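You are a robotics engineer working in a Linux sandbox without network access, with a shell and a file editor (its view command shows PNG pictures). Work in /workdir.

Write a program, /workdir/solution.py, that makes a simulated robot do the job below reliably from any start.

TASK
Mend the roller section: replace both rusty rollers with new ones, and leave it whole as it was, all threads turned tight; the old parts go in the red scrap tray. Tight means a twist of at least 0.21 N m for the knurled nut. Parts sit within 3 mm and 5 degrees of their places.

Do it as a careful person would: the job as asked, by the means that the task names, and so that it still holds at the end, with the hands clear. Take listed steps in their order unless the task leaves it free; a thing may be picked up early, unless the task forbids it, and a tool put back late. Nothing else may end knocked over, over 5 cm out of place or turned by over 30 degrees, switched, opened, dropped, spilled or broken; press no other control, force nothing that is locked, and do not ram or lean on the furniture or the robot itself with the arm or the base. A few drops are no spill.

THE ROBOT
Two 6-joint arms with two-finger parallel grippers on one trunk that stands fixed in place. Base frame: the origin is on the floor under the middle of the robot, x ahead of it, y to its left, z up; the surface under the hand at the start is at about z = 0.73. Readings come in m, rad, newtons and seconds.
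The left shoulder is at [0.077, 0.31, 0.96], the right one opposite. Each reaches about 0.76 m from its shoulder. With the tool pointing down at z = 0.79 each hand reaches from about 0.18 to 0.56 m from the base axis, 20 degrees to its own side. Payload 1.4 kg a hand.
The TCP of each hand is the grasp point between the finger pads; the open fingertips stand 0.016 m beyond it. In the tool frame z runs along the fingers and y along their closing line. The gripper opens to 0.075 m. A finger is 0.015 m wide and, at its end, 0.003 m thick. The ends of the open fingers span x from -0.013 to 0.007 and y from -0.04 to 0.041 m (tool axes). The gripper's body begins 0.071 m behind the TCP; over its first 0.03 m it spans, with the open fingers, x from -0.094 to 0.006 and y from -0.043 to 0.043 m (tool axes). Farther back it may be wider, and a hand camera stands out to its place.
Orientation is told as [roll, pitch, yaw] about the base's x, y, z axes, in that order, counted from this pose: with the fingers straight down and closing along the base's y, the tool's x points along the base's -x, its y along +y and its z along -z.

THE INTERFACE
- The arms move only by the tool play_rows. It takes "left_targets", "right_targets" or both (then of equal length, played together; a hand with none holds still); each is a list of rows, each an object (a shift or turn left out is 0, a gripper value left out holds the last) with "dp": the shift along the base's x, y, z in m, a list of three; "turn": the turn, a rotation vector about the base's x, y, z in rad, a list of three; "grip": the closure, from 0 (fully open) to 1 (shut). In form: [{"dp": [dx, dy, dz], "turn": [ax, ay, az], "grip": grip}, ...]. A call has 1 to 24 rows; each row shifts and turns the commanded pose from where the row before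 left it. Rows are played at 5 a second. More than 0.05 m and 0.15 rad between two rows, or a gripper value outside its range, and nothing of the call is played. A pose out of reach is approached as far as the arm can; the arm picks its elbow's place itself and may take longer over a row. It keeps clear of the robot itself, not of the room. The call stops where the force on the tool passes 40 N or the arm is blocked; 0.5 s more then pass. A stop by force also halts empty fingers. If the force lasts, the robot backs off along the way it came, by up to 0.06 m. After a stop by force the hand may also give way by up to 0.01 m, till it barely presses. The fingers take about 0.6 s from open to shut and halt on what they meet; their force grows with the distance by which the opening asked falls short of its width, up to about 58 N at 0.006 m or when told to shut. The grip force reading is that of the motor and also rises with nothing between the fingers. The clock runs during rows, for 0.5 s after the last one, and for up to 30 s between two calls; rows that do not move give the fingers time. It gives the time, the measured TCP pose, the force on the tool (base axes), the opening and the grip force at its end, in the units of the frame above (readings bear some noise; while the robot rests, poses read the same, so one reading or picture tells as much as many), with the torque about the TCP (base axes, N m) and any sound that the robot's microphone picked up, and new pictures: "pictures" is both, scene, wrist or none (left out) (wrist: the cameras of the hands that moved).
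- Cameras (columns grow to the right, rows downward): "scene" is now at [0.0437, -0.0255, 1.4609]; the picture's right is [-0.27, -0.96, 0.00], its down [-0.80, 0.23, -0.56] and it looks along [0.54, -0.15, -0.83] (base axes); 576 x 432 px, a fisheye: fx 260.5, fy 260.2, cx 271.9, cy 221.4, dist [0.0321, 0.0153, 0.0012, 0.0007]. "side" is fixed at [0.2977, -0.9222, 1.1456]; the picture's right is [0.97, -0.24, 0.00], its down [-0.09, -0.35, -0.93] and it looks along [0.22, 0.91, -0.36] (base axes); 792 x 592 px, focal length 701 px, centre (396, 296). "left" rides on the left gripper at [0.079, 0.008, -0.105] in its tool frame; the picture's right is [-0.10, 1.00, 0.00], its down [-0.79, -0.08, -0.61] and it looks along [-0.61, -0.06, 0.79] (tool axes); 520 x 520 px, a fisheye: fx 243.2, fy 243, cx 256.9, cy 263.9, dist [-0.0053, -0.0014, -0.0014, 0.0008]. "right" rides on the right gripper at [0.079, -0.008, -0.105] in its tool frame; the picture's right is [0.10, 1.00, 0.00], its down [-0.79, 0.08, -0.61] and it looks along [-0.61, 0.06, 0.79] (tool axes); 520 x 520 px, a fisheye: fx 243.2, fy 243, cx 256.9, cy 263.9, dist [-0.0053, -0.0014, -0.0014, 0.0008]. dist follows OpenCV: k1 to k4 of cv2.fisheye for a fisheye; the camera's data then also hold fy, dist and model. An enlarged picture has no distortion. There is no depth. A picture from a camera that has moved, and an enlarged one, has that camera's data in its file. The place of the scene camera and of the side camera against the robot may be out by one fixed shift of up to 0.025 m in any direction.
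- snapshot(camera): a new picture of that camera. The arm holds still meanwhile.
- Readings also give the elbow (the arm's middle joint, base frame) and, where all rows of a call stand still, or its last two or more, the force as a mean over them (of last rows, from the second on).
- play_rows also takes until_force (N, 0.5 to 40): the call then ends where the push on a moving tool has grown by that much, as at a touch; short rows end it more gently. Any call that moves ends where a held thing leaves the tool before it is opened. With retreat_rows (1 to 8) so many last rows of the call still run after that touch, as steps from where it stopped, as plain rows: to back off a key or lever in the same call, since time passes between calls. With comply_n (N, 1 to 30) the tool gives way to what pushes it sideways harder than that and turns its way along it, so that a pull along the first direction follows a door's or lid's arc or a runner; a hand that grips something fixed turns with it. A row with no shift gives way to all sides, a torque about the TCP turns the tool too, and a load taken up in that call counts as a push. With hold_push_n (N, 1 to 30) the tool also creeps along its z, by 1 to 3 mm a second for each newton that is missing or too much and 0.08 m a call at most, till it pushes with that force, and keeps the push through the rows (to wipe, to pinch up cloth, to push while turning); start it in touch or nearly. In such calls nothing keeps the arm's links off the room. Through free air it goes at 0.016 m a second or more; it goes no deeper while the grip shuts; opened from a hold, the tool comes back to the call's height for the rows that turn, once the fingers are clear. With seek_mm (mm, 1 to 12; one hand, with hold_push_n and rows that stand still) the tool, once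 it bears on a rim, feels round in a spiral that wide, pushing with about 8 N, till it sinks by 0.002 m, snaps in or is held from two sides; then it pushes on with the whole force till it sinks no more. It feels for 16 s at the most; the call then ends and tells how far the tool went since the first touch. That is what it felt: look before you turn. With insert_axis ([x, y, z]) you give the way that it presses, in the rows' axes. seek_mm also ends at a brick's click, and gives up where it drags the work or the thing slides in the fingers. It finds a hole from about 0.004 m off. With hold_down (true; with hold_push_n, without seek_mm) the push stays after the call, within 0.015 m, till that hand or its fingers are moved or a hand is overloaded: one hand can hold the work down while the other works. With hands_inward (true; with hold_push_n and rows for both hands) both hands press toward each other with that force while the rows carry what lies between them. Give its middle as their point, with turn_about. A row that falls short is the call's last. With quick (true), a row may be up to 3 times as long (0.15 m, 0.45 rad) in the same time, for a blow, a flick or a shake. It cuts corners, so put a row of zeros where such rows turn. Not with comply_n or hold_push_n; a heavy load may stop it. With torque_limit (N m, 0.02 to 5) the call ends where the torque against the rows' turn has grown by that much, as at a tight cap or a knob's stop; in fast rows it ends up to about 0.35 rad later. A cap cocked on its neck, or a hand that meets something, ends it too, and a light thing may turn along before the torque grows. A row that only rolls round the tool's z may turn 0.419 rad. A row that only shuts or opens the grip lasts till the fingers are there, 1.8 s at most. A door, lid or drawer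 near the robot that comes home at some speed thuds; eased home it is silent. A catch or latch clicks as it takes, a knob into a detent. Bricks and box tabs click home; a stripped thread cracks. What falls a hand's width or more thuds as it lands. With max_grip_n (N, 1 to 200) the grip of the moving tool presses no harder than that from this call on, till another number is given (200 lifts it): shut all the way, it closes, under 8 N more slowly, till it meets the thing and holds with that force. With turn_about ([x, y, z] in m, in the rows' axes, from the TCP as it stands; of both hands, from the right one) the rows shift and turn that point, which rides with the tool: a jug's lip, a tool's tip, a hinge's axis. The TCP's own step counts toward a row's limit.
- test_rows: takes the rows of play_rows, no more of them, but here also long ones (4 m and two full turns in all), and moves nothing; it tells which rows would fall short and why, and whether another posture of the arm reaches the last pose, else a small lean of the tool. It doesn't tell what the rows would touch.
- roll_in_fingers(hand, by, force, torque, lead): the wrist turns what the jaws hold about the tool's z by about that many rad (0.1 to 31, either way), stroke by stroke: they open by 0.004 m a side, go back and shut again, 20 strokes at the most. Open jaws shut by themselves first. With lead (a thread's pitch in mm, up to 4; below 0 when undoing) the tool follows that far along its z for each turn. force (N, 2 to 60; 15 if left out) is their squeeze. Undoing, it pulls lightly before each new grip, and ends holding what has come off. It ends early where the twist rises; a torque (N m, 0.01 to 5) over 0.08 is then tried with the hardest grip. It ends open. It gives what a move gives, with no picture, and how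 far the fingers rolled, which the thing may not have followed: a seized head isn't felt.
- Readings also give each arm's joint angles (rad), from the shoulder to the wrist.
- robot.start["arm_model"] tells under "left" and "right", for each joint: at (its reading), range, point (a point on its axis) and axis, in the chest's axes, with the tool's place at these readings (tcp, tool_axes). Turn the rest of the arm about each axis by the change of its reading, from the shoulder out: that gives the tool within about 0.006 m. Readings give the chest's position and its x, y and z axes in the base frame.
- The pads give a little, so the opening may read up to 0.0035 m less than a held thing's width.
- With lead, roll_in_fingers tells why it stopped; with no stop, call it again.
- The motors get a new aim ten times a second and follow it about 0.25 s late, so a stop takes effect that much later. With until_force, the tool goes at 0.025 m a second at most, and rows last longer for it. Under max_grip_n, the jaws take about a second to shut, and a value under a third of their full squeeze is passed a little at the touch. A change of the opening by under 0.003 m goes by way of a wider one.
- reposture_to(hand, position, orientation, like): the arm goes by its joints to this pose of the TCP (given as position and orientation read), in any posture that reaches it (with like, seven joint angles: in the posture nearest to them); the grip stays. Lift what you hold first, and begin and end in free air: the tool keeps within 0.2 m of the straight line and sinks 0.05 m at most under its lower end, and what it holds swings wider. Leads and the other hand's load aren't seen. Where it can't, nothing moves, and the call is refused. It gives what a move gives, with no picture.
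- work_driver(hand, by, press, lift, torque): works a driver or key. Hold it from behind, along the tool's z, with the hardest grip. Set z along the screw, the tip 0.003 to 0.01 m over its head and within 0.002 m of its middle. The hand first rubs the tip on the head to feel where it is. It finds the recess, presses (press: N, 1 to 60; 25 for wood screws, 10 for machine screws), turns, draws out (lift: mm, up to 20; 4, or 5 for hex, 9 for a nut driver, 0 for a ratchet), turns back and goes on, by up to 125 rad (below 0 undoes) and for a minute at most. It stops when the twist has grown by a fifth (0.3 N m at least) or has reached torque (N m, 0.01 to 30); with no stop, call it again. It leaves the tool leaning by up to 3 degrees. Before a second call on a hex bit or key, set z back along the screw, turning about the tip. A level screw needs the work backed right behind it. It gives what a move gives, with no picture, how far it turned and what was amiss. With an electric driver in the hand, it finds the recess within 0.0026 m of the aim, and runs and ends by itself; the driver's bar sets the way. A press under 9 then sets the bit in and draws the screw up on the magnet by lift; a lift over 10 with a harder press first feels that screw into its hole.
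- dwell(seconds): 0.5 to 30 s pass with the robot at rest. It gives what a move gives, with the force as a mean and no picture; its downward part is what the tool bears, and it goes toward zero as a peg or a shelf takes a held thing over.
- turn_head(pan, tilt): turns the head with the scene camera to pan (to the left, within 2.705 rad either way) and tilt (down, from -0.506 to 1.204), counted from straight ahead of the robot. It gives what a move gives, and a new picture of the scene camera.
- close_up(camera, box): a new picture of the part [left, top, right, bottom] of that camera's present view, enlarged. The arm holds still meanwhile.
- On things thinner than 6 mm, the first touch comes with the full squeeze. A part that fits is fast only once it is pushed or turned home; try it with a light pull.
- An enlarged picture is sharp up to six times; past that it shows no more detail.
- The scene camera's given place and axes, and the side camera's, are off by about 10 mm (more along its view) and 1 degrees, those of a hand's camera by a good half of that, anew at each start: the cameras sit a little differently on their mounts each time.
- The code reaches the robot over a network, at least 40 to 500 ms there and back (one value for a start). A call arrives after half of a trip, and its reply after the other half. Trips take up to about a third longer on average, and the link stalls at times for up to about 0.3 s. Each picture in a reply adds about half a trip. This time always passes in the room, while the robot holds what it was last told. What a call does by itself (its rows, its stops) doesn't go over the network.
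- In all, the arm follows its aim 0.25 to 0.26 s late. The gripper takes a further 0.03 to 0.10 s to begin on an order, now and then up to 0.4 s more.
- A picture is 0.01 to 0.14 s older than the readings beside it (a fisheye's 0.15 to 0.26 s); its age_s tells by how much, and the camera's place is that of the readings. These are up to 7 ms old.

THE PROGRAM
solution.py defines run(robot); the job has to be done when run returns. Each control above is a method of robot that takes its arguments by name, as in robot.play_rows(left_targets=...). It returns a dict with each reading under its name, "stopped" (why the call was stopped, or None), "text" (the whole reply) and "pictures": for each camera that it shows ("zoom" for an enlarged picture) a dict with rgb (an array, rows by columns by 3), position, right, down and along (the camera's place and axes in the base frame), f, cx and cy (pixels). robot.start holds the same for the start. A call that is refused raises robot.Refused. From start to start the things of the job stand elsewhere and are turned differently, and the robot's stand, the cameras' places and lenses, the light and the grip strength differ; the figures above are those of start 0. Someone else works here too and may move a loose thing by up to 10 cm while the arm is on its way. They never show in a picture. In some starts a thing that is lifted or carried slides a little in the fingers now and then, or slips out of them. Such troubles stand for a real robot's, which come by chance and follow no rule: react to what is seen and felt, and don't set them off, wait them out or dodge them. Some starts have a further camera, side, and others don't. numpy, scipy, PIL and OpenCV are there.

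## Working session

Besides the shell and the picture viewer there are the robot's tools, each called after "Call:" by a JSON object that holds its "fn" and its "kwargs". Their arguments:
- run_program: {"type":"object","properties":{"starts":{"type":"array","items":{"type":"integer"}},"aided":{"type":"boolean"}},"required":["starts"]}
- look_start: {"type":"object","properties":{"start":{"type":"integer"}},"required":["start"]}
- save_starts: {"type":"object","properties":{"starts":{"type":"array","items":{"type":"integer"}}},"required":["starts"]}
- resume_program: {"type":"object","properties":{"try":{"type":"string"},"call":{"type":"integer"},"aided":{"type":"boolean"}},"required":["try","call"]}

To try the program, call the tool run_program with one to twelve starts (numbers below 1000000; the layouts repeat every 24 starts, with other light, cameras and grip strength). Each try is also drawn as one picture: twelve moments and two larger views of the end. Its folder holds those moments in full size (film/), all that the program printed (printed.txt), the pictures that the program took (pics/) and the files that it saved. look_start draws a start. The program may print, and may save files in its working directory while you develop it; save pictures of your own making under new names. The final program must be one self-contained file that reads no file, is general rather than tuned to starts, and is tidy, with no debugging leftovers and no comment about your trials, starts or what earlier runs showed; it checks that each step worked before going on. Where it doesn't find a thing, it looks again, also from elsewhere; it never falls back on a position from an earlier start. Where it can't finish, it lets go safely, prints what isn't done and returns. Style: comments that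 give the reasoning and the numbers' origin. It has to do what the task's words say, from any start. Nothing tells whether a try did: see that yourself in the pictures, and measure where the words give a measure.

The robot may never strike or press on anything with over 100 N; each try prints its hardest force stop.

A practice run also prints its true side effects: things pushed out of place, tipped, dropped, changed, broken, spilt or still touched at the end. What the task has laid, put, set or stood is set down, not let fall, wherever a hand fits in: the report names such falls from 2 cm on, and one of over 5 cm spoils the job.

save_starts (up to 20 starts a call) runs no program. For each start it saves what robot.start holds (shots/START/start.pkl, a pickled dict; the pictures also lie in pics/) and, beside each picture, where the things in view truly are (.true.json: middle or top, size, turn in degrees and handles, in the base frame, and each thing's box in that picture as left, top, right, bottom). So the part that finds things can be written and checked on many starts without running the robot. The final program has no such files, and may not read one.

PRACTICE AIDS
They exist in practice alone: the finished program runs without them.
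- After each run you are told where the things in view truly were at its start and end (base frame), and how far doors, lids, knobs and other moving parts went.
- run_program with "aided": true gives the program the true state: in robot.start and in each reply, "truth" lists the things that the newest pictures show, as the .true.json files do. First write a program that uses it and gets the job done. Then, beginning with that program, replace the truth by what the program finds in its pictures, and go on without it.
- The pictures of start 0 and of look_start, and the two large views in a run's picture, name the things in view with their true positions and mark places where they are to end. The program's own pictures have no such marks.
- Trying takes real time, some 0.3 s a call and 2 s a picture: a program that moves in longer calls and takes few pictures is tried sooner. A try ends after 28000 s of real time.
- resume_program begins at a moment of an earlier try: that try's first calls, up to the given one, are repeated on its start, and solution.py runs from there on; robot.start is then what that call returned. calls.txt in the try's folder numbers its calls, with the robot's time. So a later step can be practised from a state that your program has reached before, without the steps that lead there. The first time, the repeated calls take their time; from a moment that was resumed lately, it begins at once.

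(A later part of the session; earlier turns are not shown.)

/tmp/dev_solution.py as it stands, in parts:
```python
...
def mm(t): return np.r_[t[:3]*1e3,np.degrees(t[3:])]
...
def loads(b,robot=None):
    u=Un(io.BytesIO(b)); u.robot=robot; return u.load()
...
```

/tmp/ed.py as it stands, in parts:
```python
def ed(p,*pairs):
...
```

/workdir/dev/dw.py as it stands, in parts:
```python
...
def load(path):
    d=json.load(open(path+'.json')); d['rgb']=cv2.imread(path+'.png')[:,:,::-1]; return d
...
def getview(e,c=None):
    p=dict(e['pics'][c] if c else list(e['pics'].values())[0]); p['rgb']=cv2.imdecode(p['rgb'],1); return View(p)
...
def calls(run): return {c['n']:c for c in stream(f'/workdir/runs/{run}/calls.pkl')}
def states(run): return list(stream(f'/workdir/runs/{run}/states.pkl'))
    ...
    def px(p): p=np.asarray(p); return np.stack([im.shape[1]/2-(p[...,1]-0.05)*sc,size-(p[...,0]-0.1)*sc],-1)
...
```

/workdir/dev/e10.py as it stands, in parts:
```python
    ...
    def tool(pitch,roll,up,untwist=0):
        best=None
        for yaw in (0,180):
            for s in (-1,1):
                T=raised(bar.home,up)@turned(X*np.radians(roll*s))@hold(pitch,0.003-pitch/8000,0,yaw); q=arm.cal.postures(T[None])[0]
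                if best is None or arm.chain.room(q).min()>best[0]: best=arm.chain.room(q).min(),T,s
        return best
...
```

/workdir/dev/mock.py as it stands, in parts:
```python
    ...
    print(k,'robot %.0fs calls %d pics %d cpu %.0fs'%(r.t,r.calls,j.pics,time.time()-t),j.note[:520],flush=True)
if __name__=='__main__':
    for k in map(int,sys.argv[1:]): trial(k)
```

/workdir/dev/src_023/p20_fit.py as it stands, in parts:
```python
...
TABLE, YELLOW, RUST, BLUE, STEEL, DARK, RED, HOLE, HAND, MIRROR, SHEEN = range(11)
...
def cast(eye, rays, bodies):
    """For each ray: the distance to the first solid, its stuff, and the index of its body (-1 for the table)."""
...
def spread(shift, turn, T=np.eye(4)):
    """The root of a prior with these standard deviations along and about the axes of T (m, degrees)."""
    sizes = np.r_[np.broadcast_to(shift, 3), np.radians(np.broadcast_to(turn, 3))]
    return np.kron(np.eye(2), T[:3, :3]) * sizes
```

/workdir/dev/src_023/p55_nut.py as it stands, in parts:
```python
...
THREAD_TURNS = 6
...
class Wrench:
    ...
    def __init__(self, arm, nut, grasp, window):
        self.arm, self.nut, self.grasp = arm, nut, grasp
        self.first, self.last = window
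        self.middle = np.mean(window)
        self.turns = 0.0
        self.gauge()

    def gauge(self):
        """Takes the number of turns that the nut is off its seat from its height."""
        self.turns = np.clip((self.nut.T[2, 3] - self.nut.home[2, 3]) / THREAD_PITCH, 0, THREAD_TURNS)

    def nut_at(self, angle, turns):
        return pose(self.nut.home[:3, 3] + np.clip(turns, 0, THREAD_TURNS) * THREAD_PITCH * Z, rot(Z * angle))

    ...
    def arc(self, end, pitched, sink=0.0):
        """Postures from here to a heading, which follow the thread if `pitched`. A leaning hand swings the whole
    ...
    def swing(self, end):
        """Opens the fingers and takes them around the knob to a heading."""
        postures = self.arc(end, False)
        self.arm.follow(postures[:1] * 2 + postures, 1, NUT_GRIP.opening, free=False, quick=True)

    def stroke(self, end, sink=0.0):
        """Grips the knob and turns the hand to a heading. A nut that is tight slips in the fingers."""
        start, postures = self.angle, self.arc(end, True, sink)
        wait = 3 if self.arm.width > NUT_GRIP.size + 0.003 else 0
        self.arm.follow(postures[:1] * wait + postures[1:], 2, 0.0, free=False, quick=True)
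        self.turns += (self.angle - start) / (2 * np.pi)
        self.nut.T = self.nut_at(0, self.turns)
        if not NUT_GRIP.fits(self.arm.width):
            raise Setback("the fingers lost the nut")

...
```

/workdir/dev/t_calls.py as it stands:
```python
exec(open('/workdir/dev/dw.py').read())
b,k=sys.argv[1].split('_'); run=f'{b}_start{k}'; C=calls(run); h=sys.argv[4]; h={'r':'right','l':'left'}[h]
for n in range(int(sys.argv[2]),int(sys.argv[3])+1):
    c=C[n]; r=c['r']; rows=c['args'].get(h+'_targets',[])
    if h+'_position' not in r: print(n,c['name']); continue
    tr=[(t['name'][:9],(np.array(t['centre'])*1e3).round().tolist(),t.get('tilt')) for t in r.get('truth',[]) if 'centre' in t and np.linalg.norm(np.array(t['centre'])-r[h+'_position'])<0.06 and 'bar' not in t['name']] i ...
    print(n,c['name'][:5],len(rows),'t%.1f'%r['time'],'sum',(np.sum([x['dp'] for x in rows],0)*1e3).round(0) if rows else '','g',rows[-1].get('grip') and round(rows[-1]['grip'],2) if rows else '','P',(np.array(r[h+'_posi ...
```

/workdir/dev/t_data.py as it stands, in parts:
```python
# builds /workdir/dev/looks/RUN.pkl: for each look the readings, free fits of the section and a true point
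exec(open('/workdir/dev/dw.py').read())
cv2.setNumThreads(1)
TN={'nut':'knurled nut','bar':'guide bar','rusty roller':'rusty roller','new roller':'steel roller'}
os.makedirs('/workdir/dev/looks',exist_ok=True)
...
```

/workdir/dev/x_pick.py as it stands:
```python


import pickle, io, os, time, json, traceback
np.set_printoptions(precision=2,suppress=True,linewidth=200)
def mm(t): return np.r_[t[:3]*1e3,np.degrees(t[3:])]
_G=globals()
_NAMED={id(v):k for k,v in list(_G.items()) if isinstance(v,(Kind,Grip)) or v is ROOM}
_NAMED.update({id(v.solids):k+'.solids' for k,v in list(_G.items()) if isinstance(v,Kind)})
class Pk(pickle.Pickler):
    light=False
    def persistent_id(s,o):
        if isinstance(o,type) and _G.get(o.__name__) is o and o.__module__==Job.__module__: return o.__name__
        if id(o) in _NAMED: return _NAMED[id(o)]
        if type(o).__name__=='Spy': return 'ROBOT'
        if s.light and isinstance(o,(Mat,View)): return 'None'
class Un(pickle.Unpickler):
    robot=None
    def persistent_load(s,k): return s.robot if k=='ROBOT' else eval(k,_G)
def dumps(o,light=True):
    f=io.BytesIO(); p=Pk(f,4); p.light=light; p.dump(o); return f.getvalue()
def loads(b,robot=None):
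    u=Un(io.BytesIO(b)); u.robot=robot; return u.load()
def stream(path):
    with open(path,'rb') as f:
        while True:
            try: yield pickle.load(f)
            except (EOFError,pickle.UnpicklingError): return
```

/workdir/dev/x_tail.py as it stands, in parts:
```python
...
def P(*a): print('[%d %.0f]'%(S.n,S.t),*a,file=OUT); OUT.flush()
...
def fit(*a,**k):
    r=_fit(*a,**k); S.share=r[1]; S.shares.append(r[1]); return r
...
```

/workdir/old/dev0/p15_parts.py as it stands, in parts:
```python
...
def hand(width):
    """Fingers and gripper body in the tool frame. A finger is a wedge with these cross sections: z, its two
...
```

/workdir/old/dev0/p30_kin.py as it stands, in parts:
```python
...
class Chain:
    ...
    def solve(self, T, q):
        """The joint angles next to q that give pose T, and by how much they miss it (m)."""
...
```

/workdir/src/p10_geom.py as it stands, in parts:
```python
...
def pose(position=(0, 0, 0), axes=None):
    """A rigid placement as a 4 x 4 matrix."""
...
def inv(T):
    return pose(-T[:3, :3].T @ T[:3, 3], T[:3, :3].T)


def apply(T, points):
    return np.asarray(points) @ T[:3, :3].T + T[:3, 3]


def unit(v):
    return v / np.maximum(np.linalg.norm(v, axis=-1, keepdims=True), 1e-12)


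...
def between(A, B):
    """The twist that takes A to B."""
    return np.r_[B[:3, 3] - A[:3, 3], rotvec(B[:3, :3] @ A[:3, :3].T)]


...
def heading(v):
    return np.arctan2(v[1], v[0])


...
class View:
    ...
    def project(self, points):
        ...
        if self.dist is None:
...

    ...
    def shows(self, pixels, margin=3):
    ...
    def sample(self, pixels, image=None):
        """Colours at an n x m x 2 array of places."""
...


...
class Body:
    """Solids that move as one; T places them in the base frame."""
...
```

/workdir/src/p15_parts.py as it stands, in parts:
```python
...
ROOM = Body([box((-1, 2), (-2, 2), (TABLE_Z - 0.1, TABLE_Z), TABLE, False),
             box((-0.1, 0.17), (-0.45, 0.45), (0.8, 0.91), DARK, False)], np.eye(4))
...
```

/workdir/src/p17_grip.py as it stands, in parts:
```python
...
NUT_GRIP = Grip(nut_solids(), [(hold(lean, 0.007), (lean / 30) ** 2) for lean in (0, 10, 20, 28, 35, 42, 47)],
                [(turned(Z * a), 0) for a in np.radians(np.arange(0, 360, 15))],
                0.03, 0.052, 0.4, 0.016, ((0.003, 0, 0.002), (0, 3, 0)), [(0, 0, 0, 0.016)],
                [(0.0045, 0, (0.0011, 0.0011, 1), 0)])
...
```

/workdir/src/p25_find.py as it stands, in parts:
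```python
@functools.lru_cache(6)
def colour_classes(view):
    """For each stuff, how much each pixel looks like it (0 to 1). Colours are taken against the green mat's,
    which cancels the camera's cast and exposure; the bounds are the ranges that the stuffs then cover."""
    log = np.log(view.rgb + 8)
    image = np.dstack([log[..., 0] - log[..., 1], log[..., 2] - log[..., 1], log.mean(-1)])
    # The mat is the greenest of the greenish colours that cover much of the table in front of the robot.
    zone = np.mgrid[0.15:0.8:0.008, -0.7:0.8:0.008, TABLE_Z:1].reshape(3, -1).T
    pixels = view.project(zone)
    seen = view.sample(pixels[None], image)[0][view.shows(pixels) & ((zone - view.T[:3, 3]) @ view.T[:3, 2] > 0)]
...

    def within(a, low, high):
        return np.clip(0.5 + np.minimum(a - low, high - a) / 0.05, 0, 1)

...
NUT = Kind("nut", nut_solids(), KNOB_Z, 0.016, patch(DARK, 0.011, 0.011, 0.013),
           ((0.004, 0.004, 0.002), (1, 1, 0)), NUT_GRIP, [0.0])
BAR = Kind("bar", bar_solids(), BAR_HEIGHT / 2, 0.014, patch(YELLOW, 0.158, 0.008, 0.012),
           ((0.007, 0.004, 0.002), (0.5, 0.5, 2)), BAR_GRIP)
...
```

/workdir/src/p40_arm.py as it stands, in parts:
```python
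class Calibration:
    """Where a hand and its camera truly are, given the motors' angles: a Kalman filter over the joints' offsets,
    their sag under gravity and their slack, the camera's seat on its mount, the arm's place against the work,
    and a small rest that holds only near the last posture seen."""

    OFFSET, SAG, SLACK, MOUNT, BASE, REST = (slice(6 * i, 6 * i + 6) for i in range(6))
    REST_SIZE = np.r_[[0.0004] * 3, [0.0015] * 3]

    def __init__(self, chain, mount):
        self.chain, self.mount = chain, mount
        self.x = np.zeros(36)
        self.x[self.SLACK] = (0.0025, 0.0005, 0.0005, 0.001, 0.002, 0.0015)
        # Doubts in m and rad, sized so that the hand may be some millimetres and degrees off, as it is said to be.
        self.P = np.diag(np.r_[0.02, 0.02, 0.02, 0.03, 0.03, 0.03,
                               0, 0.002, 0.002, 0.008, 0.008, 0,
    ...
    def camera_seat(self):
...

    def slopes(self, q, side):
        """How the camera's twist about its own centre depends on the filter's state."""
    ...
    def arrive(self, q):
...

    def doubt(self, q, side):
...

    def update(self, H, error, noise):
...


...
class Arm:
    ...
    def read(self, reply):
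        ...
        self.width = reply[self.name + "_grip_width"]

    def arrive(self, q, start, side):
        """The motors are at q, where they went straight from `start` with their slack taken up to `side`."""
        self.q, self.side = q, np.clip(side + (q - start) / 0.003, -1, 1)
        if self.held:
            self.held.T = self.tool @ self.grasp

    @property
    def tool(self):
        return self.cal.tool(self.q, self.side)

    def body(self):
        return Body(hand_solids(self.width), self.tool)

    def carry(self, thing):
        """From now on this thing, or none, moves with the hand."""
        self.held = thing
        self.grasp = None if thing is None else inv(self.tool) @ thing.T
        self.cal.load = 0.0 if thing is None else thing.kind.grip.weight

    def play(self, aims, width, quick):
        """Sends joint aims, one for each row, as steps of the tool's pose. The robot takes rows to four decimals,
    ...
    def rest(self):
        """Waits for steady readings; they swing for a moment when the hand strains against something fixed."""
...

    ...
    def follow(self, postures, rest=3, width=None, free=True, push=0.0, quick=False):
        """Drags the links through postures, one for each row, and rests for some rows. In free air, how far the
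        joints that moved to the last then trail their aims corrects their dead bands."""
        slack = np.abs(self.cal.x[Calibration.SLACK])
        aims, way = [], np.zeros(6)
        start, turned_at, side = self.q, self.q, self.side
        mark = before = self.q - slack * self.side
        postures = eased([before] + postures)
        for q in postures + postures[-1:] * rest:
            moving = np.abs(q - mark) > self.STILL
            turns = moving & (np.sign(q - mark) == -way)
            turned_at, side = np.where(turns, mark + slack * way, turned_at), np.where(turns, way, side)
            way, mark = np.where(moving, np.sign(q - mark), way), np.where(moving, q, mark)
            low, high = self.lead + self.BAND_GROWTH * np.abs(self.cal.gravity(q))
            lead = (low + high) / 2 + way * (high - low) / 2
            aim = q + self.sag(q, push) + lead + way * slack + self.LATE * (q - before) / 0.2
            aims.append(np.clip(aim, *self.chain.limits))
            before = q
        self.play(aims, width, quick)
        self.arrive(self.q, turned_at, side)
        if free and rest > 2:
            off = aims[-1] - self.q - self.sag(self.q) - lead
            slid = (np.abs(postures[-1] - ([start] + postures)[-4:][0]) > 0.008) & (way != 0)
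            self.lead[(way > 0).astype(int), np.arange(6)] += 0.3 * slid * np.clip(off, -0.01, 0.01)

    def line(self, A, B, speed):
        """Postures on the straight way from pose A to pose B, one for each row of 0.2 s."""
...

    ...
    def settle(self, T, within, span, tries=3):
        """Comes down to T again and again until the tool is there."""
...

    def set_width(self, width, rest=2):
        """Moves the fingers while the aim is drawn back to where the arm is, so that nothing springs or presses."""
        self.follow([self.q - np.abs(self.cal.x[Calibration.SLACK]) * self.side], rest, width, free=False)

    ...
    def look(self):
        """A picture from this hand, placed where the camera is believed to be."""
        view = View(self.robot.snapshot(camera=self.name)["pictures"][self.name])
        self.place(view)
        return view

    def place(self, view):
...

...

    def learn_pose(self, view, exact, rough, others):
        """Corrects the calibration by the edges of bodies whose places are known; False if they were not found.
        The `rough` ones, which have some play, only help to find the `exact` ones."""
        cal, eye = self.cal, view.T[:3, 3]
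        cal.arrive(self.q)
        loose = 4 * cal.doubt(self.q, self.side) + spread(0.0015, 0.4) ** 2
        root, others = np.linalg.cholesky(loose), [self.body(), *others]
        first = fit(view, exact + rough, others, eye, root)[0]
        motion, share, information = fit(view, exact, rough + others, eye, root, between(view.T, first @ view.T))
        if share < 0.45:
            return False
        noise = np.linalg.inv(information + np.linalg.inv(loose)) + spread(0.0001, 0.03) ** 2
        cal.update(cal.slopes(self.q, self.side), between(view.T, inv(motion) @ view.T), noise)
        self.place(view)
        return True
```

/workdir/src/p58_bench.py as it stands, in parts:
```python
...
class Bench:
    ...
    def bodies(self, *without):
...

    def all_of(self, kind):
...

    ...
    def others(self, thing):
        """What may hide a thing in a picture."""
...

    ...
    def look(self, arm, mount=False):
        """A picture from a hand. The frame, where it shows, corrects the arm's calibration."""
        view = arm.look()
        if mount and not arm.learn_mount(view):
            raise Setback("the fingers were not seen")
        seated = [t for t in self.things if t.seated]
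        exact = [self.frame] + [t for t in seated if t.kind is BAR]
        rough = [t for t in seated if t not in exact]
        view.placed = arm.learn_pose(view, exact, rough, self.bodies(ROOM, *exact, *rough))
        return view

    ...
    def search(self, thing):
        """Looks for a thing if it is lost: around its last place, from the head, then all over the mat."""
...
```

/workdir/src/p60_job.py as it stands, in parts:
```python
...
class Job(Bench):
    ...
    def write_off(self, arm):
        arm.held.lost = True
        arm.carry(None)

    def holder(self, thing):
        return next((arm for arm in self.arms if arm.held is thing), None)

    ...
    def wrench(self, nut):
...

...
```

```bash
cd /workdir && tail -n 4 /tmp/a.log; tail -n 2 /tmp/b.log; cat > dev/t_filter.py <<'EOF'
exec(open('/workdir/dev/dw.py').read())
D={os.path.basename(f)[:-4]:pickle.load(open(f,'rb')) for f in sorted(glob.glob('/workdir/dev/looks/*.pkl'))}
def replay(kind='all',rest=(0.0004,0.0015),floor=(0.0001,0.03),gain=1.0,fade=0.8,keepmin=0.05,walk=0.0,scaleP=None,verbose=False,minshare=0.45):
    Calibration.REST_SIZE=np.r_[[rest[0]]*3,[rest[1]]*3]; res=[]
    Calibration.fading=lambda s,q:np.exp(-np.linalg.norm(q-s.seen_at)/fade)
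    for run,L in D.items():
        cals={}
        for e in L:
            if e['arm'] not in cals:
                c=cals[e['arm']]=Calibration(loads(e['chain']),e['mount']); c.x,c.P=e['x0'].copy(),e['P0'].copy(); c.P0=c.P.copy()
                if scaleP is not None: c.P=c.P*np.outer(scaleP,scaleP)
            c=cals[e['arm']]; c.load=e['load']; q,side=e['q'],e['side']
            c.arrive(q); c.P[30:,30:]+=np.diag(c.REST_SIZE**2)*(keepmin-0.05); c.P[:30,:30]+=walk*np.diag(np.diag(c.P0)[:30])
            cam=c.tool(q,side)@c.camera_seat(); pre=cam
            if kind=='logged': cam=e['cam']
            else:
                if kind=='mix': sh=max(e['all'][0],e['exact'][0]); I=(e['all'][1]+e['exact'][1])/2; eta=(e['all'][2]+e['exact'][2])/2
                else: sh,I,eta=e[kind]
                if sh>minshare and e['placed']:
                    R=np.linalg.inv(I+np.linalg.inv(spread(0.03,10)**2)); z=between(cam,e['cam'])-R@eta
                    c.update(c.slopes(q,side),z,R*gain+spread(*floor)**2); cam=c.tool(q,side)@c.camera_seat()
            if 'pt' in e and e['step']>=7:
                what,name,p,true,seated=e['pt']; err=(apply(cam,p)-true)@e['frame'][:3,:3]*1e3; pos=apply(inv(e['frame']),true)
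                near=abs(pos[0])<0.11 and abs(pos[1])<0.13 and pos[2]>0.04
                if np.abs(err).max()<15 and not (seated and what=='located' and name!='nut') and not (name=='nut' and seated): res.append((run,e['n'],e['step'],what,name,near,err))
    out=''
    for label,sel in (('held near',lambda r:r[3]=='grasp' and r[5]),('far bar',lambda r:r[3]=='grasp' and r[5] and r[2]==15),('nut',lambda r:r[3]=='grasp' and r[5] and r[4]=='nut'),('away',lambda r:not r[5])):
        E=np.array([r[6] for r in res if sel(r)]); N=np.linalg.norm(E,axis=1)
        out+='%s(%d) %s p95 %.1f mx %.1f | '%(label,len(E),np.sqrt((E**2).mean(0)).round(2),np.percentile(N,95),N.max())
    return out,res
if __name__=='__main__':
    for k in eval(sys.argv[1]): print(k,'\n   ',replay(**k)[0],flush=True)
EOF
time python3 dev/t_filter.py "[dict(kind='logged'),dict(kind='exact'),dict(kind='all'),dict(kind='mix'),dict(kind='all',rest=(0.001,0.003)),dict(kind='exact',rest=(0.001,0.003))]"
```

```text
real	7m37.435s
user	7m30.029s
sys	0m4.696s
027_start70 49
027_start71 62
{'kind': 'logged'} 
    held near(319) [1.35 1.   0.91] p95 3.4 mx 12.2 | far bar(39) [2.96 2.19 1.36] p95 8.9 mx 12.2 | nut(114) [0.91 0.71 0.8 ] p95 2.8 mx 4.7 | away(580) [1.62 2.14 1.23] p95 5.3 mx 9.3 | 
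{'kind': 'exact'} 
    held near(319) [1.32 1.02 0.93] p95 3.4 mx 12.1 | far bar(39) [2.9  2.24 1.42] p95 8.9 mx 12.1 | nut(114) [0.92 0.7  0.81] p95 2.8 mx 4.8 | away(580) [1.64 2.31 1.26] p95 5.8 mx 9.4 | 
{'kind': 'all'} 
    held near(319) [1.07 0.84 0.94] p95 3.1 mx 9.1 | far bar(39) [2.13 1.8  1.12] p95 6.6 mx 9.1 | nut(114) [0.79 0.66 1.05] p95 2.8 mx 3.7 | away(580) [1.49 2.09 1.16] p95 5.2 mx 9.3 | 
{'kind': 'mix'} 
    held near(319) [1.13 0.87 0.9 ] p95 3.1 mx 9.6 | far bar(39) [2.33 1.87 1.14] p95 7.2 mx 9.6 | nut(114) [0.8  0.67 0.98] p95 2.8 mx 4.1 | away(580) [1.52 2.2  1.18] p95 5.4 mx 9.5 | 
{'kind': 'all', 'rest': (0.001, 0.003)} 
    held near(319) [0.93 0.86 1.  ] p95 3.1 mx 7.9 | far bar(39) [1.55 1.86 1.26] p95 5.0 mx 7.9 | nut(114) [0.81 0.65 1.09] p95 2.6 mx 3.9 | away(580) [1.67 2.41 1.27] p95 5.7 mx 9.6 | 
{'kind': 'exact', 'rest': (0.001, 0.003)} 
    held near(319) [1.27 0.99 0.98] p95 3.5 mx 12.1 | far bar(39) [2.7  2.17 1.52] p95 8.2 mx 12.1 | nut(114) [0.96 0.65 0.84] p95 2.9 mx 4.9 | away(580) [1.81 2.56 1.37] p95 6.1 mx 9.7 | 
real	0m9.713s
user	0m9.822s
sys	0m0.084s
```

```bash
cd /workdir && export OMP_NUM_THREADS=1 OPENBLAS_NUM_THREADS=1; python3 dev/t_filter.py "[dict(kind='all',rest=r,fade=f,floor=fl,keepmin=k) for r,f,fl,k in (((0.001,0.001),0.8,(0.0001,0.03),0.05),((0.0007,0.002),0.8,(0.0001,0.03),0.05),((0.0015,0.002),0.8,(0.0001,0.03),0.05),((0.001,0.002),0.3,(0.0001,0.03),0.05),((0.001,0.002),2,(0.0001,0.03),0.05),((0.001,0.002),0.8,(0.0004,0.1),0.05),((0.001,0.002),0.8,(0.0001,0.03),0.3),((0.001,0.002),0.8,(0.0004,0.1),0.3))]" | cut -c1-250;  python3 - <<'EOF'
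import sys; sys.argv=['']; __name__='x'
exec(open('/workdir/dev/t_filter.py').read())
o,res=replay(kind='all',rest=(0.001,0.002))
for r in sorted([r for r in res if r[5] and r[3]=='grasp'],key=lambda r:-np.linalg.norm(r[6]))[:24]: print(r[0][1:3]+r[0][-2:],r[1],r[2],r[4][:3],r[6].round(1),end=' ; ')
print()
for nm in ('nut','bar','new roller','rusty roller'):
    for far in (0,1):
        E=np.array([r[6] for r in res if r[5] and r[3]=='grasp' and r[4]==nm and (r[2] in (8,10,15,17))==far])
        if len(E): print(nm,far,len(E),'mean',E.mean(0),'sd',E.std(0))
EOF
```

```text
{'kind': 'all', 'rest': (0.001, 0.001), 'fade': 0.8, 'floor': (0.0001, 0.03), 'keepmin': 0.05} 
    held near(319) [0.89 0.87 0.97] p95 3.1 mx 7.7 | far bar(39) [1.39 1.92 1.19] p95 4.6 mx 7.7 | nut(114) [0.8  0.65 1.08] p95 2.7 mx 3.9 | away(580) [1.68 2.41 1.23] p95 5.8 mx 9.3 | 
{'kind': 'all', 'rest': (0.0007, 0.002), 'fade': 0.8, 'floor': (0.0001, 0.03), 'keepmin': 0.05} 
    held near(319) [0.96 0.85 0.97] p95 3.1 mx 8.3 | far bar(39) [1.71 1.84 1.19] p95 5.3 mx 8.3 | nut(114) [0.79 0.65 1.07] p95 2.6 mx 3.8 | away(580) [1.59 2.27 1.21] p95 5.4 mx 9.5 | 
{'kind': 'all', 'rest': (0.0015, 0.002), 'fade': 0.8, 'floor': (0.0001, 0.03), 'keepmin': 0.05} 
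    held near(319) [0.88 0.88 1.  ] p95 3.1 mx 7.3 | far bar(39) [1.29 1.93 1.25] p95 4.1 mx 7.3 | nut(114) [0.82 0.65 1.1 ] p95 2.7 mx 4.0 | away(580) [1.79 2.58 1.32] p95 6.0 mx 9.5 | 
{'kind': 'all', 'rest': (0.001, 0.002), 'fade': 0.3, 'floor': (0.0001, 0.03), 'keepmin': 0.05} 
    held near(319) [0.9  0.88 0.99] p95 3.1 mx 7.8 | far bar(39) [1.42 1.94 1.24] p95 4.5 mx 7.8 | nut(114) [0.81 0.65 1.09] p95 2.7 mx 3.9 | away(580) [1.69 2.41 1.24] p95 5.7 mx 9.3 | 
{'kind': 'all', 'rest': (0.001, 0.002), 'fade': 2, 'floor': (0.0001, 0.03), 'keepmin': 0.05} 
    held near(319) [0.92 0.85 0.97] p95 3.1 mx 7.6 | far bar(39) [1.54 1.83 1.2 ] p95 4.7 mx 7.6 | nut(114) [0.8  0.65 1.08] p95 2.6 mx 3.8 | away(580) [1.65 2.35 1.23] p95 5.7 mx 9.3 | 
{'kind': 'all', 'rest': (0.001, 0.002), 'fade': 0.8, 'floor': (0.0004, 0.1), 'keepmin': 0.05} 
    held near(319) [1.   0.88 0.97] p95 3.2 mx 8.5 | far bar(39) [1.81 1.86 1.24] p95 5.9 mx 8.5 | nut(114) [0.79 0.68 1.06] p95 2.6 mx 3.7 | away(580) [1.69 2.42 1.26] p95 5.7 mx 9.5 | 
{'kind': 'all', 'rest': (0.001, 0.002), 'fade': 0.8, 'floor': (0.0001, 0.03), 'keepmin': 0.3} 
    held near(319) [0.9  0.87 0.99] p95 3.1 mx 7.6 | far bar(39) [1.41 1.91 1.24] p95 4.6 mx 7.6 | nut(114) [0.82 0.65 1.1 ] p95 2.7 mx 4.0 | away(580) [1.71 2.46 1.27] p95 5.9 mx 9.3 | 
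{'kind': 'all', 'rest': (0.001, 0.002), 'fade': 0.8, 'floor': (0.0004, 0.1), 'keepmin': 0.3} 
    held near(319) [0.97 0.88 0.98] p95 3.1 mx 8.3 | far bar(39) [1.7  1.89 1.25] p95 5.4 mx 8.3 | nut(114) [0.8  0.68 1.08] p95 2.6 mx 3.8 | away(580) [1.72 2.47 1.28] p95 5.8 mx 9.5 | 
2335 572 15 bar [ 6.3 -1.1  4.3] ; 2759 352 15 bar [ 4.5 -0.7 -1.2] ; 2335 224 10 bar [ 2.2 -1.  -3.8] ; 2336 371 15 bar [-0.7  3.9  2.2] ; 2335 341 15 bar [ 3.5 -0.5 -2.9] ; 2324 188 10 bar [-1.1  3.1 -2.3] ; 2335 188 8 nut [-3.  -1.9  1.7] ; 2750 433 15 bar [ 0.4 -3.6  0.8] ; 2750 342 15 bar [-0.3 -3.3  1.4] ; 2750 457 15 bar [-0.5 -3.3  1.4] ; 2759 184 8 nut [-2.4 -1.9  1.9] ; 2750 431 15 bar [ 0.3 -3.2  1.2] ; 2750 459 15 bar [-0.4 -3.2  1.2] ; 2327 73 7 nut [ 1.8  0.7 -2.8] ; 2336 72 7 nut [ 0.8 -1.2 -3. ] ; 2759 399 17 nut [-2.6 -1.3  1.2] ; 2324 254 13 new [1.3 1.  2.6] ; 2750 311 15 bar [-0.7 -2.9  0.7] ; 2750 344 15 bar [-0.6 -2.6  1. ] ; 2771 258 13 new [ 0.9 -0.2  2.6] ; 2346 67 7 nut [ 1.   1.3 -2.2] ; 2324 304 15 bar [-0.7 -2.6 -0.2] ; 2748 277 14 new [ 1.7  0.9 -1.8] ; 2326 72 7 nut [ 0.7  1.4 -2.1] ; 
nut 0 56 mean [ 0.14  0.08 -0.77] sd [0.55 0.54 0.79]
nut 1 58 mean [ 0.16 -0.33 -0.71] sd [0.97 0.67 0.8 ]
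bar 0 40 mean [-0.13  0.02 -0.02] sd [0.44 0.49 0.75]
bar 1 61 mean [ 0.05 -0.59 -0.01] sd [1.26 1.49 1.16]
new roller 0 62 mean [ 0.77  0.15 -0.12] sd [0.66 0.53 0.89]
rusty roller 0 42 mean [ 0.45  0.03 -0.12] sd [0.51 0.35 0.66]
```

```bash
cd /workdir && export OMP_NUM_THREADS=1 OPENBLAS_NUM_THREADS=1; python3 - <<'EOF'
import sys; sys.argv=['']; __name__='x'
exec(open('/workdir/dev/t_filter.py').read())
A=np.array([(e['placed'],e['all'][0],e['exact'][0]) for L in D.values() for e in L])
for p in (1,0): print(p,np.histogram(A[A[:,0]==p,1],np.arange(0,1.01,0.1))[0])
for run,L in D.items():
    for e in L:
        sh,I,eta=e['all']; d=np.linalg.solve(I+np.linalg.inv(spread(0.003,0.8)**2),eta)
        if 0.3<sh<0.5 or (sh>=0.5 and (np.linalg.norm(d[:3])>0.006 or not e['placed'])): print(run[1:3]+run[-2:],e['n'],'s%d'%e['step'],int(e['placed']),'%.2f %.2f'%(sh,e['exact'][0]),mm(d).round(0).astype(int),end=' ; ')
EOF
```

```text
1 [  0   0   0   1  12  59 250 435 439 150]
0 [31  0  0  0  0  0  0  0  1  0]
2324 278 s14 1 0.47 0.58 [-1  0  0  0  0  0] ; 2326 252 s13 1 0.45 0.72 [0 0 0 0 0 0] ; 2332 196 s12 1 0.42 0.63 [0 1 0 0 0 0] ; 2333 257 s13 1 0.49 0.72 [0 0 0 0 0 0] ; 2335 341 s15 1 0.60 0.93 [4 1 5 0 0 0] ; 2335 572 s15 1 0.50 0.74 [ 2  3  0  1  0 -1] ; 2336 371 s15 1 0.36 0.97 [1 1 0 0 0 0] ; 2339 200 s10 1 0.45 0.62 [ 0  1 -1  0  0  0] ; 2339 316 s15 1 0.48 0.58 [-1  2 -1  0  0  0] ; 2345 278 s15 1 0.43 0.74 [0 0 0 0 0 0] ; 2759 346 s15 1 0.45 1.00 [ 0 -3  0  1  0 -1] ; 2759 352 s15 1 0.55 0.67 [ 6  0  3  0  0 -1] ; 2769 202 s11 0 0.85 0.00 [0 0 0 0 0 0] ; 2770 241 s12 1 0.47 0.60 [0 1 1 0 0 0] ; 2771 214 s12 1 0.43 0.77 [0 1 0 0 0 0] ; 2771 316 s15 1 0.49 0.82 [0 1 2 0 0 0] ; 
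```

```bash
cd /workdir && python3 - <<'EOF'
import re,glob,numpy as np
for r in sorted(glob.glob('runs/02[237]_*')):
    o=[];prev=''
    for l in open(r+'/out.txt'):
        if 'STEP' in l: step=l.split()[3]
        m=re.search(r'^\[(\d+).*grasp (\w+).*slid \[([^\]]*)\]',l)
        if m:
            s=np.array(m[3].split(),float)
            if prev=='grasp' and (np.linalg.norm(s[:3])>2.5 or np.linalg.norm(s[3:])>2.5): o.append('s%s@%s %s %.0fmm %.0fdeg'%(step,m[1],m[2],np.linalg.norm(s[:3]),np.linalg.norm(s[3:])))
            prev='grasp'
        elif 'reach' in l or 'pull' in l or 'SETBACK' in l: prev=''
    if o: print(r[5:].replace('start',''),'; '.join(o))
EOF
python3 dev/t_calls.py 027_50 160 168 r | cut -c1-150;  python3 dev/t_calls.py 027_57 344 349 l | cut -c1-150; grep -A8 'held thing' runs/027_start50/out.txt | grep -e found -e locate | cut -c1-150;  grep -A9 'held thing' runs/027_start57/out.txt | grep -e found -e locate | cut -c1-150
```

```text
022_10 s9@144 bar 6mm 6deg
023_24 s10@191 bar 9mm 1deg
023_32 s12@196 rusty 3mm 1deg
023_33 s11@213 rusty 5mm 0deg
023_36 s11@207 rusty 8mm 0deg; s12@227 rusty 3mm 3deg
027_70 s10@200 bar 3mm 6deg
160 play_ 11 t531.5 sum [ 6.  4. 63.] g None P [355.1 -45.4 848.1] w15.7 G 59.5 F [0.4, -0.4, -3.8]   
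161 dwell 0 t532.7 sum  g  P [355.2 -45.2 848.3] w15.7 G 58.7 F [0.6, 0.3, -4.6]   
162 snapshot
163 play_ 17 t537.5 sum [-66.  16. -79.] g None P [299.9 -14.7 814.2] w0.1 G 45.3 F [0.7, 0.1, -0.5] stopped in row 13 (right hand): the held  
164 dwell 0 t538.7 sum  g  P [299.9 -14.7 814.2] w0.1 G 45.4 F [0.4, -0.2, -0.6]   
165 dwell 0 t539.9 sum  g  P [299.9 -14.7 814.2] w0.1 G 45.3 F [0.0, -0.3, 0.4]   
166 repos 0 t540.8 sum  g  P [300.  -14.7 814.2] w0.1 G 45.2 F [-0.2, -0.3, 0.2]   
167 play_ 3 t542.1 sum [2. 1. 1.] g 0.76 P [300.2 -15.1 814.2] w17.9 G 0.1 F [-0.4, -0.9, -0.6]   
168 play_ 13 t545.4 sum [-2. -6. 37.] g None P [300.3 -16.3 863.6] w17.9 G 0.1 F [-1.0, 0.2, 1.1]   
344 play_ 11 t1074.0 sum [  4.   2. -50.] g None P [309.2  23.3 756.1] w35.8 G 0.0 F [-1.7, -0.3, 3.8]   
345 play_ 10 t1076.9 sum [-2. -1. -1.] g None P [307.5  23.  754.8] w35.6 G 0.0 F [-1.1, 0.3, 2.1]   
346 play_ 3 t1078.5 sum [ 3. -9. 13.] g 1.0 P [306.9  21.8 754.9] w15.9 G 56.3 F [0.0, -0.3, -0.1]   
347 play_ 12 t1081.7 sum [ 8. -7. 61.] g None P [310.7  19.1 803.7] w0.0 G 42.8 F [0.6, 0.7, -0.8] stopped in row 12 (left hand): the held   
348 dwell 0 t1083.2 sum  g  P [310.7  19.1 803.6] w0.0 G 42.9 F [0.2, 0.2, 0.2]   
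349 dwell 0 t1084.6 sum  g  P [310.7  19.1 803.6] w0.0 G 43.8 F [0.3, -0.6, -0.9]   
[170 549]  found [-140.    30.2    9.   -89.4    0.1] err [-1.   0.2 -0. ] yaw 89.6 tilt(true) 0.0
[184 625]  found [-93.    0.9  59.  -89.9   0.1] err [-0.   0.9 -0. ] yaw -89.9 tilt(true) 0.0
[189 654]   locate bar 91/89/70 [-93.7   0.8  58.9  90.    0.1] moved [-0.7 -0.1 -0.1  0.   0.1 -0.1] err [-0.7  0.8 -0.1] yaw 90.0 tilt(true) 0.0
[354 1094]  found [-133.    13.6    9.    89.3    0.1] err [ 0.  -1.4  0. ] yaw -89.7 tilt(true) 0.0
[356 1105]   locate bar 100 [-133.    14.3    8.9   89.3   -0. ] moved [-0.   0.7 -0.1 -0.1  0.   0. ] err [-0.  -0.7 -0.1] yaw -89.7 tilt(true) 0.0
```

```bash
cd /workdir && cp -r src dev/src_027 && cat > /tmp/e.py <<'EOF'
exec(open('/workdir/dev/ed.py').read())
ed('src/p40_arm.py',
'REST_SIZE = np.r_[[0.0004] * 3, [0.0015] * 3]','REST_SIZE = np.r_[[0.001] * 3, [0.002] * 3]',
('    def learn_pose(self, view, exact, rough, others):','        self.place(view)\n        return True'),
'''    def learn_pose(self, view, known, others):
        """Corrects the calibration by the edges of bodies whose places are known; False if they were not found."""
        cal = self.cal
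        cal.arrive(self.q)
        self.place(view)
        loose = 4 * cal.doubt(self.q, self.side) + spread(0.0015, 0.4) ** 2
        motion, share, information = fit(view, known, [self.body(), *others], view.T[:3, 3], np.linalg.cholesky(loose))
        if share < 0.4:
            return False
        # The fit's own prior is taken out again, lest the filter count it as something seen.
        noise = np.linalg.inv(information + np.linalg.inv(spread(0.03, 10) ** 2))
        error = noise @ (information + np.linalg.inv(loose)) @ between(view.T, inv(motion) @ view.T)
        cal.update(cal.slopes(self.q, self.side), error, noise + spread(0.0001, 0.03) ** 2)
''',
'''    def body(self):
        return Body(hand_solids''','''    @property
    def posture(self):
        """Where the links are, as motor angles with the slack centred; an aim there keeps the arm as it is."""
        return self.q - np.abs(self.cal.x[Calibration.SLACK]) * self.side

    def body(self):
        return Body(hand_solids''',
'mark = before = self.q - slack * self.side','mark = before = self.posture',
'self.follow([self.q - np.abs(self.cal.x[Calibration.SLACK]) * self.side], rest, width, free=False)','self.follow([self.posture], rest, width, free=False)')
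ed('src/p58_bench.py',
'''        """A picture from a hand. The frame, where it shows, corrects the arm's calibration."""''','''        """A picture from a hand. The section, where it shows, corrects the arm's calibration."""''',
'''        seated = [t for t in self.things if t.seated]
        exact = [self.frame] + [t for t in seated if t.kind is BAR]
        rough = [t for t in seated if t not in exact]
        view.placed = arm.learn_pose(view, exact, rough, self.bodies(ROOM, *exact, *rough))
''','''        section = [self.frame] + [t for t in self.things if t.seated]
        view.placed = arm.learn_pose(view, section, self.bodies(ROOM, *section))
''')
ed('src/p55_nut.py',
'''        self.turns = 0.0
        self.gauge()''','''        self.centre, self.turns = nut.home[:3, 3].copy(), 0.0
        self.gauge()''',
'return pose(self.nut.home[:3, 3] + np.clip','return pose(self.centre + np.clip',
'''        """Opens the fingers and takes them around the knob to a heading."""
        postures = self.arc(end, False)
        self.arm.follow(postures[:1] * 2 + postures, 1, NUT_GRIP.opening, free=False, quick=True)
''','''        """Opens the fingers and takes them around the knob to a heading. The knob is 14 mm high and a pad 13 mm
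        wide, so they must end up within 4 mm of their place."""
        postures = self.arc(end, False)
        self.arm.follow(postures[:1] * 2 + postures, 1, NUT_GRIP.opening, free=False, quick=True)
        self.arm.settle(self.nut_at(end, self.turns) @ self.grasp, 0.004, 0.0)
''',
'''self.arm.follow(postures[:1] * wait + postures[1:], 2''','''self.arm.follow([self.arm.posture] * wait + postures[1:], 2''')
ed('src/p60_job.py',
'''        arm.carry(None)
        nut.seated, wrench.turns = True, THREAD_TURNS
''','''        arm.carry(None)
        # The stud now holds the nut, so where that is felt to be is surer than any picture.
        nut.seated, wrench.turns, wrench.centre[:2] = True, THREAD_TURNS, nut.T[:2, 3]
''')
EOF
python3 /tmp/e.py; cat dev/ed.py; grep -n -A16 "def learn_pose" src/p40_arm.py; sed -n 100,236p src/p10_geom.py
```

```text
def ed(p,*pairs):
    p='/workdir/'+p; s=open(p).read()
    for a,b in zip(pairs[::2],pairs[1::2]):
        if isinstance(a,tuple):
            i=s.index(a[0]); j=s.index(a[1],i) if a[1] else len(s); s=s[:i]+b+s[j:]
        else:
            assert s.count(a)==1,(p,s.count(a),a[:60]); s=s.replace(a,b)
    open(p,'w').write(s)
302:    def learn_pose(self, view, known, others):
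303-        """Corrects the calibration by the edges of bodies whose places are known; False if they were not found."""
304-        cal = self.cal
305-        cal.arrive(self.q)
306-        self.place(view)
307-        loose = 4 * cal.doubt(self.q, self.side) + spread(0.0015, 0.4) ** 2
308-        motion, share, information = fit(view, known, [self.body(), *others], view.T[:3, 3], np.linalg.cholesky(loose))
309-        if share < 0.4:
310-            return False
311-        # The fit's own prior is taken out again, lest the filter count it as something seen.
312-        noise = np.linalg.inv(information + np.linalg.inv(spread(0.03, 10) ** 2))
313-        error = noise @ (information + np.linalg.inv(loose)) @ between(view.T, inv(motion) @ view.T)
314-        cal.update(cal.slopes(self.q, self.side), error, noise + spread(0.0001, 0.03) ** 2)
315-        self.place(view)
316-        return True
        for _ in range(6):
            angle *= r / self.bend(angle)
        return np.concatenate([m / r * np.sin(angle), np.cos(angle)], -1) @ self.T[:3, :3].T

    def on_level(self, pixels, z):
        d = self.rays(pixels)
        return self.T[:3, 3] + d * ((z - self.T[2, 3]) / d[..., 2:])

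    def shows(self, pixels, margin=3):
        h, w = self.rgb.shape[:2]
        u, v = pixels[..., 0], pixels[..., 1]
        inside = (u > margin) & (u < w - 1 - margin) & (v > margin) & (v < h - 1 - margin)
        if self.dist is not None:
            # The picture's round border lies about half its width from the centre.
            inside &= np.linalg.norm(pixels - self.c, axis=-1) < 0.505 * w - margin
        return inside

    def sample(self, pixels, image=None):
        """Colours at an n x m x 2 array of places."""
        return cv2.remap(self.rgb if image is None else image, pixels.astype(np.float32), None, cv2.INTER_LINEAR,
                         borderMode=cv2.BORDER_REPLICATE)


class Block:
    """A convex solid, given by its corners."""

    def __init__(self, corners, stuff, traced=True):
        self.corners = np.asarray(corners, float)
        self.stuff, self.traced = stuff, traced
        planes = ConvexHull(self.corners).equations
        self.planes = planes[np.unique(planes.round(5), axis=0, return_index=True)[1]]
        on = np.abs(self.corners @ self.planes[:, :3].T + self.planes[:, 3]) < 1e-6
        self.edges = [(i, j, on[i] & on[j]) for i in range(len(on)) for j in range(i) if (on[i] & on[j]).sum() > 1]

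    def hit(self, eye, rays):
        height = self.planes[:, :3] @ eye + self.planes[:, 3]
        slope = rays @ self.planes[:, :3].T
        t = -height / np.where(np.abs(slope) < 1e-12, 1e-12, slope)
        enter = np.where(slope < 0, t, -np.inf).max(1)
        leave = np.where(slope < 0, np.inf, t).min(1)
        return np.where((enter < leave) & (enter > 0), enter, np.inf)

    def distance(self, points):
        """Never more than the true distance, and below zero inside."""
        return (points @ self.planes[:, :3].T + self.planes[:, 3]).max(1)

    def outline(self, eye, pitch):
        """Pieces of the edges that face the eye, as (points, tangents), one point for each `pitch` radians."""
        facing = self.planes[:, :3] @ eye + self.planes[:, 3] > 0
        return [stretch(self.corners[i], self.corners[j], eye, pitch) for i, j, faces in self.edges
                if (faces & facing).any()]


class Drum:
    """A round solid from a to b."""

    def __init__(self, a, b, radius, stuff, traced=True):
        self.a, self.b, self.radius = np.asarray(a, float), np.asarray(b, float), radius
        self.stuff, self.traced = stuff, traced
        self.length = np.linalg.norm(self.b - self.a)
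        self.axis = (self.b - self.a) / self.length
        self.corners = np.array([end + side * radius * np.sqrt(1 - self.axis ** 2)
                                 for end in (self.a, self.b) for side in (-1, 1)])

    def distance(self, points):
        along = (points - self.a) @ self.axis
        across = np.linalg.norm(points - self.a - along[:, None] * self.axis, axis=1) - self.radius
        beyond = np.abs(along - self.length / 2) - self.length / 2
        return np.where((across > 0) & (beyond > 0), np.hypot(across, beyond), np.maximum(across, beyond))

    def hit(self, eye, rays):
        e = eye - self.a
        e_along, r_along = e @ self.axis, rays @ self.axis
        e_across, r_across = e - e_along * self.axis, rays - r_along[:, None] * self.axis
        a = np.maximum((r_across ** 2).sum(1), 1e-12)
        b = r_across @ e_across
        square = b * b - a * (e_across @ e_across - self.radius ** 2)
        root = np.sqrt(np.maximum(square, 0))
        r_along = np.where(np.abs(r_along) < 1e-12, 1e-12, r_along)
        t0, t1 = -e_along / r_along, (self.length - e_along) / r_along
        enter = np.maximum((-b - root) / a, np.minimum(t0, t1))
        leave = np.minimum((-b + root) / a, np.maximum(t0, t1))
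        return np.where((square > 0) & (enter < leave) & (enter > 0), enter, np.inf)

    def outline(self, eye, pitch):
        e = eye - self.a
        across = e - (e @ self.axis) * self.axis
        e1 = unit(across + 1e-9)
        e2 = np.cross(self.axis, e1)
        pieces = []
        for end in (self.a, self.b):
            count = int(np.clip(2 * np.pi * self.radius / np.linalg.norm(eye - end) / pitch, 12, 160))
            angle = (np.arange(count)[:, None] + 0.5) * 2 * np.pi / count
            pieces.append((end + self.radius * (np.cos(angle) * e1 + np.sin(angle) * e2),
                           np.cos(angle) * e2 - np.sin(angle) * e1))
        cos = self.radius / max(np.linalg.norm(across), 1e-9)
        if cos < 1 and self.length > 0.001:
            for side in (-1, 1):
                out = self.radius * (cos * e1 + side * np.sqrt(1 - cos * cos) * e2)
                pieces.append(stretch(self.a + out, self.b + out, eye, pitch))
        return pieces


def stretch(a, b, eye, pitch):
    angle = np.arccos(np.clip(unit(a - eye) @ unit(b - eye), -1, 1))
    count = max(1, int(angle / pitch))
    share = (np.arange(count)[:, None] + 0.5) / count
    return a + share * (b - a), np.tile(unit(b - a), (count, 1))


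def box(xs, ys, zs, stuff, traced=True):
    return Block([(x, y, z) for x in xs for y in ys for z in zs], stuff, traced)


class Body:
    """Solids that move as one; T places them in the base frame."""

    def __init__(self, solids, T):
        self.solids, self.T = solids, T
        corners = np.vstack([solid.corners for solid in solids])
        self.low, self.high = corners.min(0), corners.max(0)

    def at(self, T):
        return Body(self.solids, T)


def clearance(poses, balls, bodies, horizon=0.03):
    """For each pose, the least gap between the balls (x, y, z, radius) that it carries and the bodies."""
    points = (np.einsum("nij,bj->nbi", poses[:, :3, :3], balls[:, :3]) + poses[:, None, :3, 3]).reshape(-1, 3)
    radii = np.tile(balls[:, 3], len(poses))
    gaps = np.full(len(points), horizon)
    for body in bodies:
        local = apply(inv(body.T), points)
        near = np.flatnonzero(np.maximum(body.low - local, local - body.high).max(1) < radii + horizon)
        for solid in body.solids if len(near) else ():
            gaps[near] = np.minimum(gaps[near], solid.distance(local[near]) - radii[near])
    return gaps.reshape(len(poses), len(balls)).min(1)
```

```bash
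cd /workdir && cat > dev/t_nutcol.py <<'EOF'
exec(open('/workdir/dev/dw.py').read())
import inspect
src=open('/workdir/src/p25_find.py').read(); a=src.index('def colour_classes'); b=src.index('    def within')
exec(src[a:b].replace('colour_classes','rbl')+'    return np.dstack([red,blue,light])\n')
out=[]
for run in sys.argv[1:]:
    C=calls(run); ST=states(run); k=0
    for s in ST:
        if s['what']!='located': continue
        job=loads(s['job']); arm=[a for a in job.arms if a.name==s['arm']][0]; v=getview(C[s['n']]); arm.place(v); im=None
        for nut in job.all_of(NUT):
            if nut.lost or np.linalg.norm(nut.T[:3,3]-v.T[:3,3])>0.33: continue
            pts=apply(nut.T,(np.random.default_rng(0).random((300,3))-0.5)*(0.02,0.02,0.008)); px=v.project(pts)
            _,st,ow=cast(v.T[:3,3],unit(pts-v.T[:3,3]),[nut,*job.others(nut)]); ok=(ow==0)&v.shows(px)
            if ok.sum()<100: continue
            if im is None: im=rbl(v)
            for stuff in (DARK,SHEEN):
                m=ok&(st==stuff)
                if m.sum()>20: out.append((run,s['n'],stuff==SHEEN,nut.seated,np.median(v.sample(px[m][None],im)[0],0),v.sample(px[m][None],colour_classes(v)[DARK]).mean()))
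pickle.dump(out,open('/tmp/nutcol%s.pkl'%sys.argv[1][:3],'wb'))
EOF
export OMP_NUM_THREADS=1 OPENBLAS_NUM_THREADS=1; python3 dev/t_nutcol.py $(ls runs | grep -e ^023) & python3 dev/t_nutcol.py $(ls runs | grep -e ^027 | grep -v 58); wait
python3 - <<'EOF'
import pickle,numpy as np,cv2
np.set_printoptions(precision=2,suppress=True)
o=pickle.load(open('/tmp/nutcol023.pkl','rb'))+pickle.load(open('/tmp/nutcol027.pkl','rb'))
im=np.full((500,1000,3),255,np.uint8)
for top in (0,1):
    A=np.array([r[4] for r in o if r[2]==top]); d=np.array([r[5] for r in o if r[2]==top])
    print('top' if top else 'side',len(A),'DARK share pct',np.percentile(d,[2,10,25,50]),'\n',np.percentile(A,[1,5,25,50,75,95,99],axis=0).T)
    for r,b,l in A:
        c=(0,0,255) if top else (255,0,0)
        cv2.circle(im,(int(100+r*600),int(350-b*500)),2,c,-1); cv2.circle(im,(int(850+l*180),int(350-b*500)),2,c,-1)
cv2.line(im,(0,350),(1000,350),0); cv2.line(im,(100,0),(100,500),0); cv2.line(im,(850,0),(850,500),0); cv2.line(im,(0,300),(1000,300),(0,200,0))
cv2.imwrite('/tmp/m.png',im)
EOF
```

```text
side 308 DARK share pct [0.23 0.46 0.83 0.89] 
 [[ 0.1   0.12  0.14  0.16  0.21  0.27  0.29]
 [ 0.02  0.04  0.1   0.16  0.19  0.23  0.24]
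 [-1.47 -1.07 -0.68 -0.48 -0.3  -0.09 -0.06]]
top 17 DARK share pct [0.13 0.34 0.79 0.84] 
 [[ 0.1   0.12  0.13  0.14  0.16  0.66  0.67]
 [ 0.1   0.1   0.14  0.19  0.19  0.21  0.23]
 [-0.58 -0.54 -0.17 -0.15 -0.14 -0.07 -0.05]]
```

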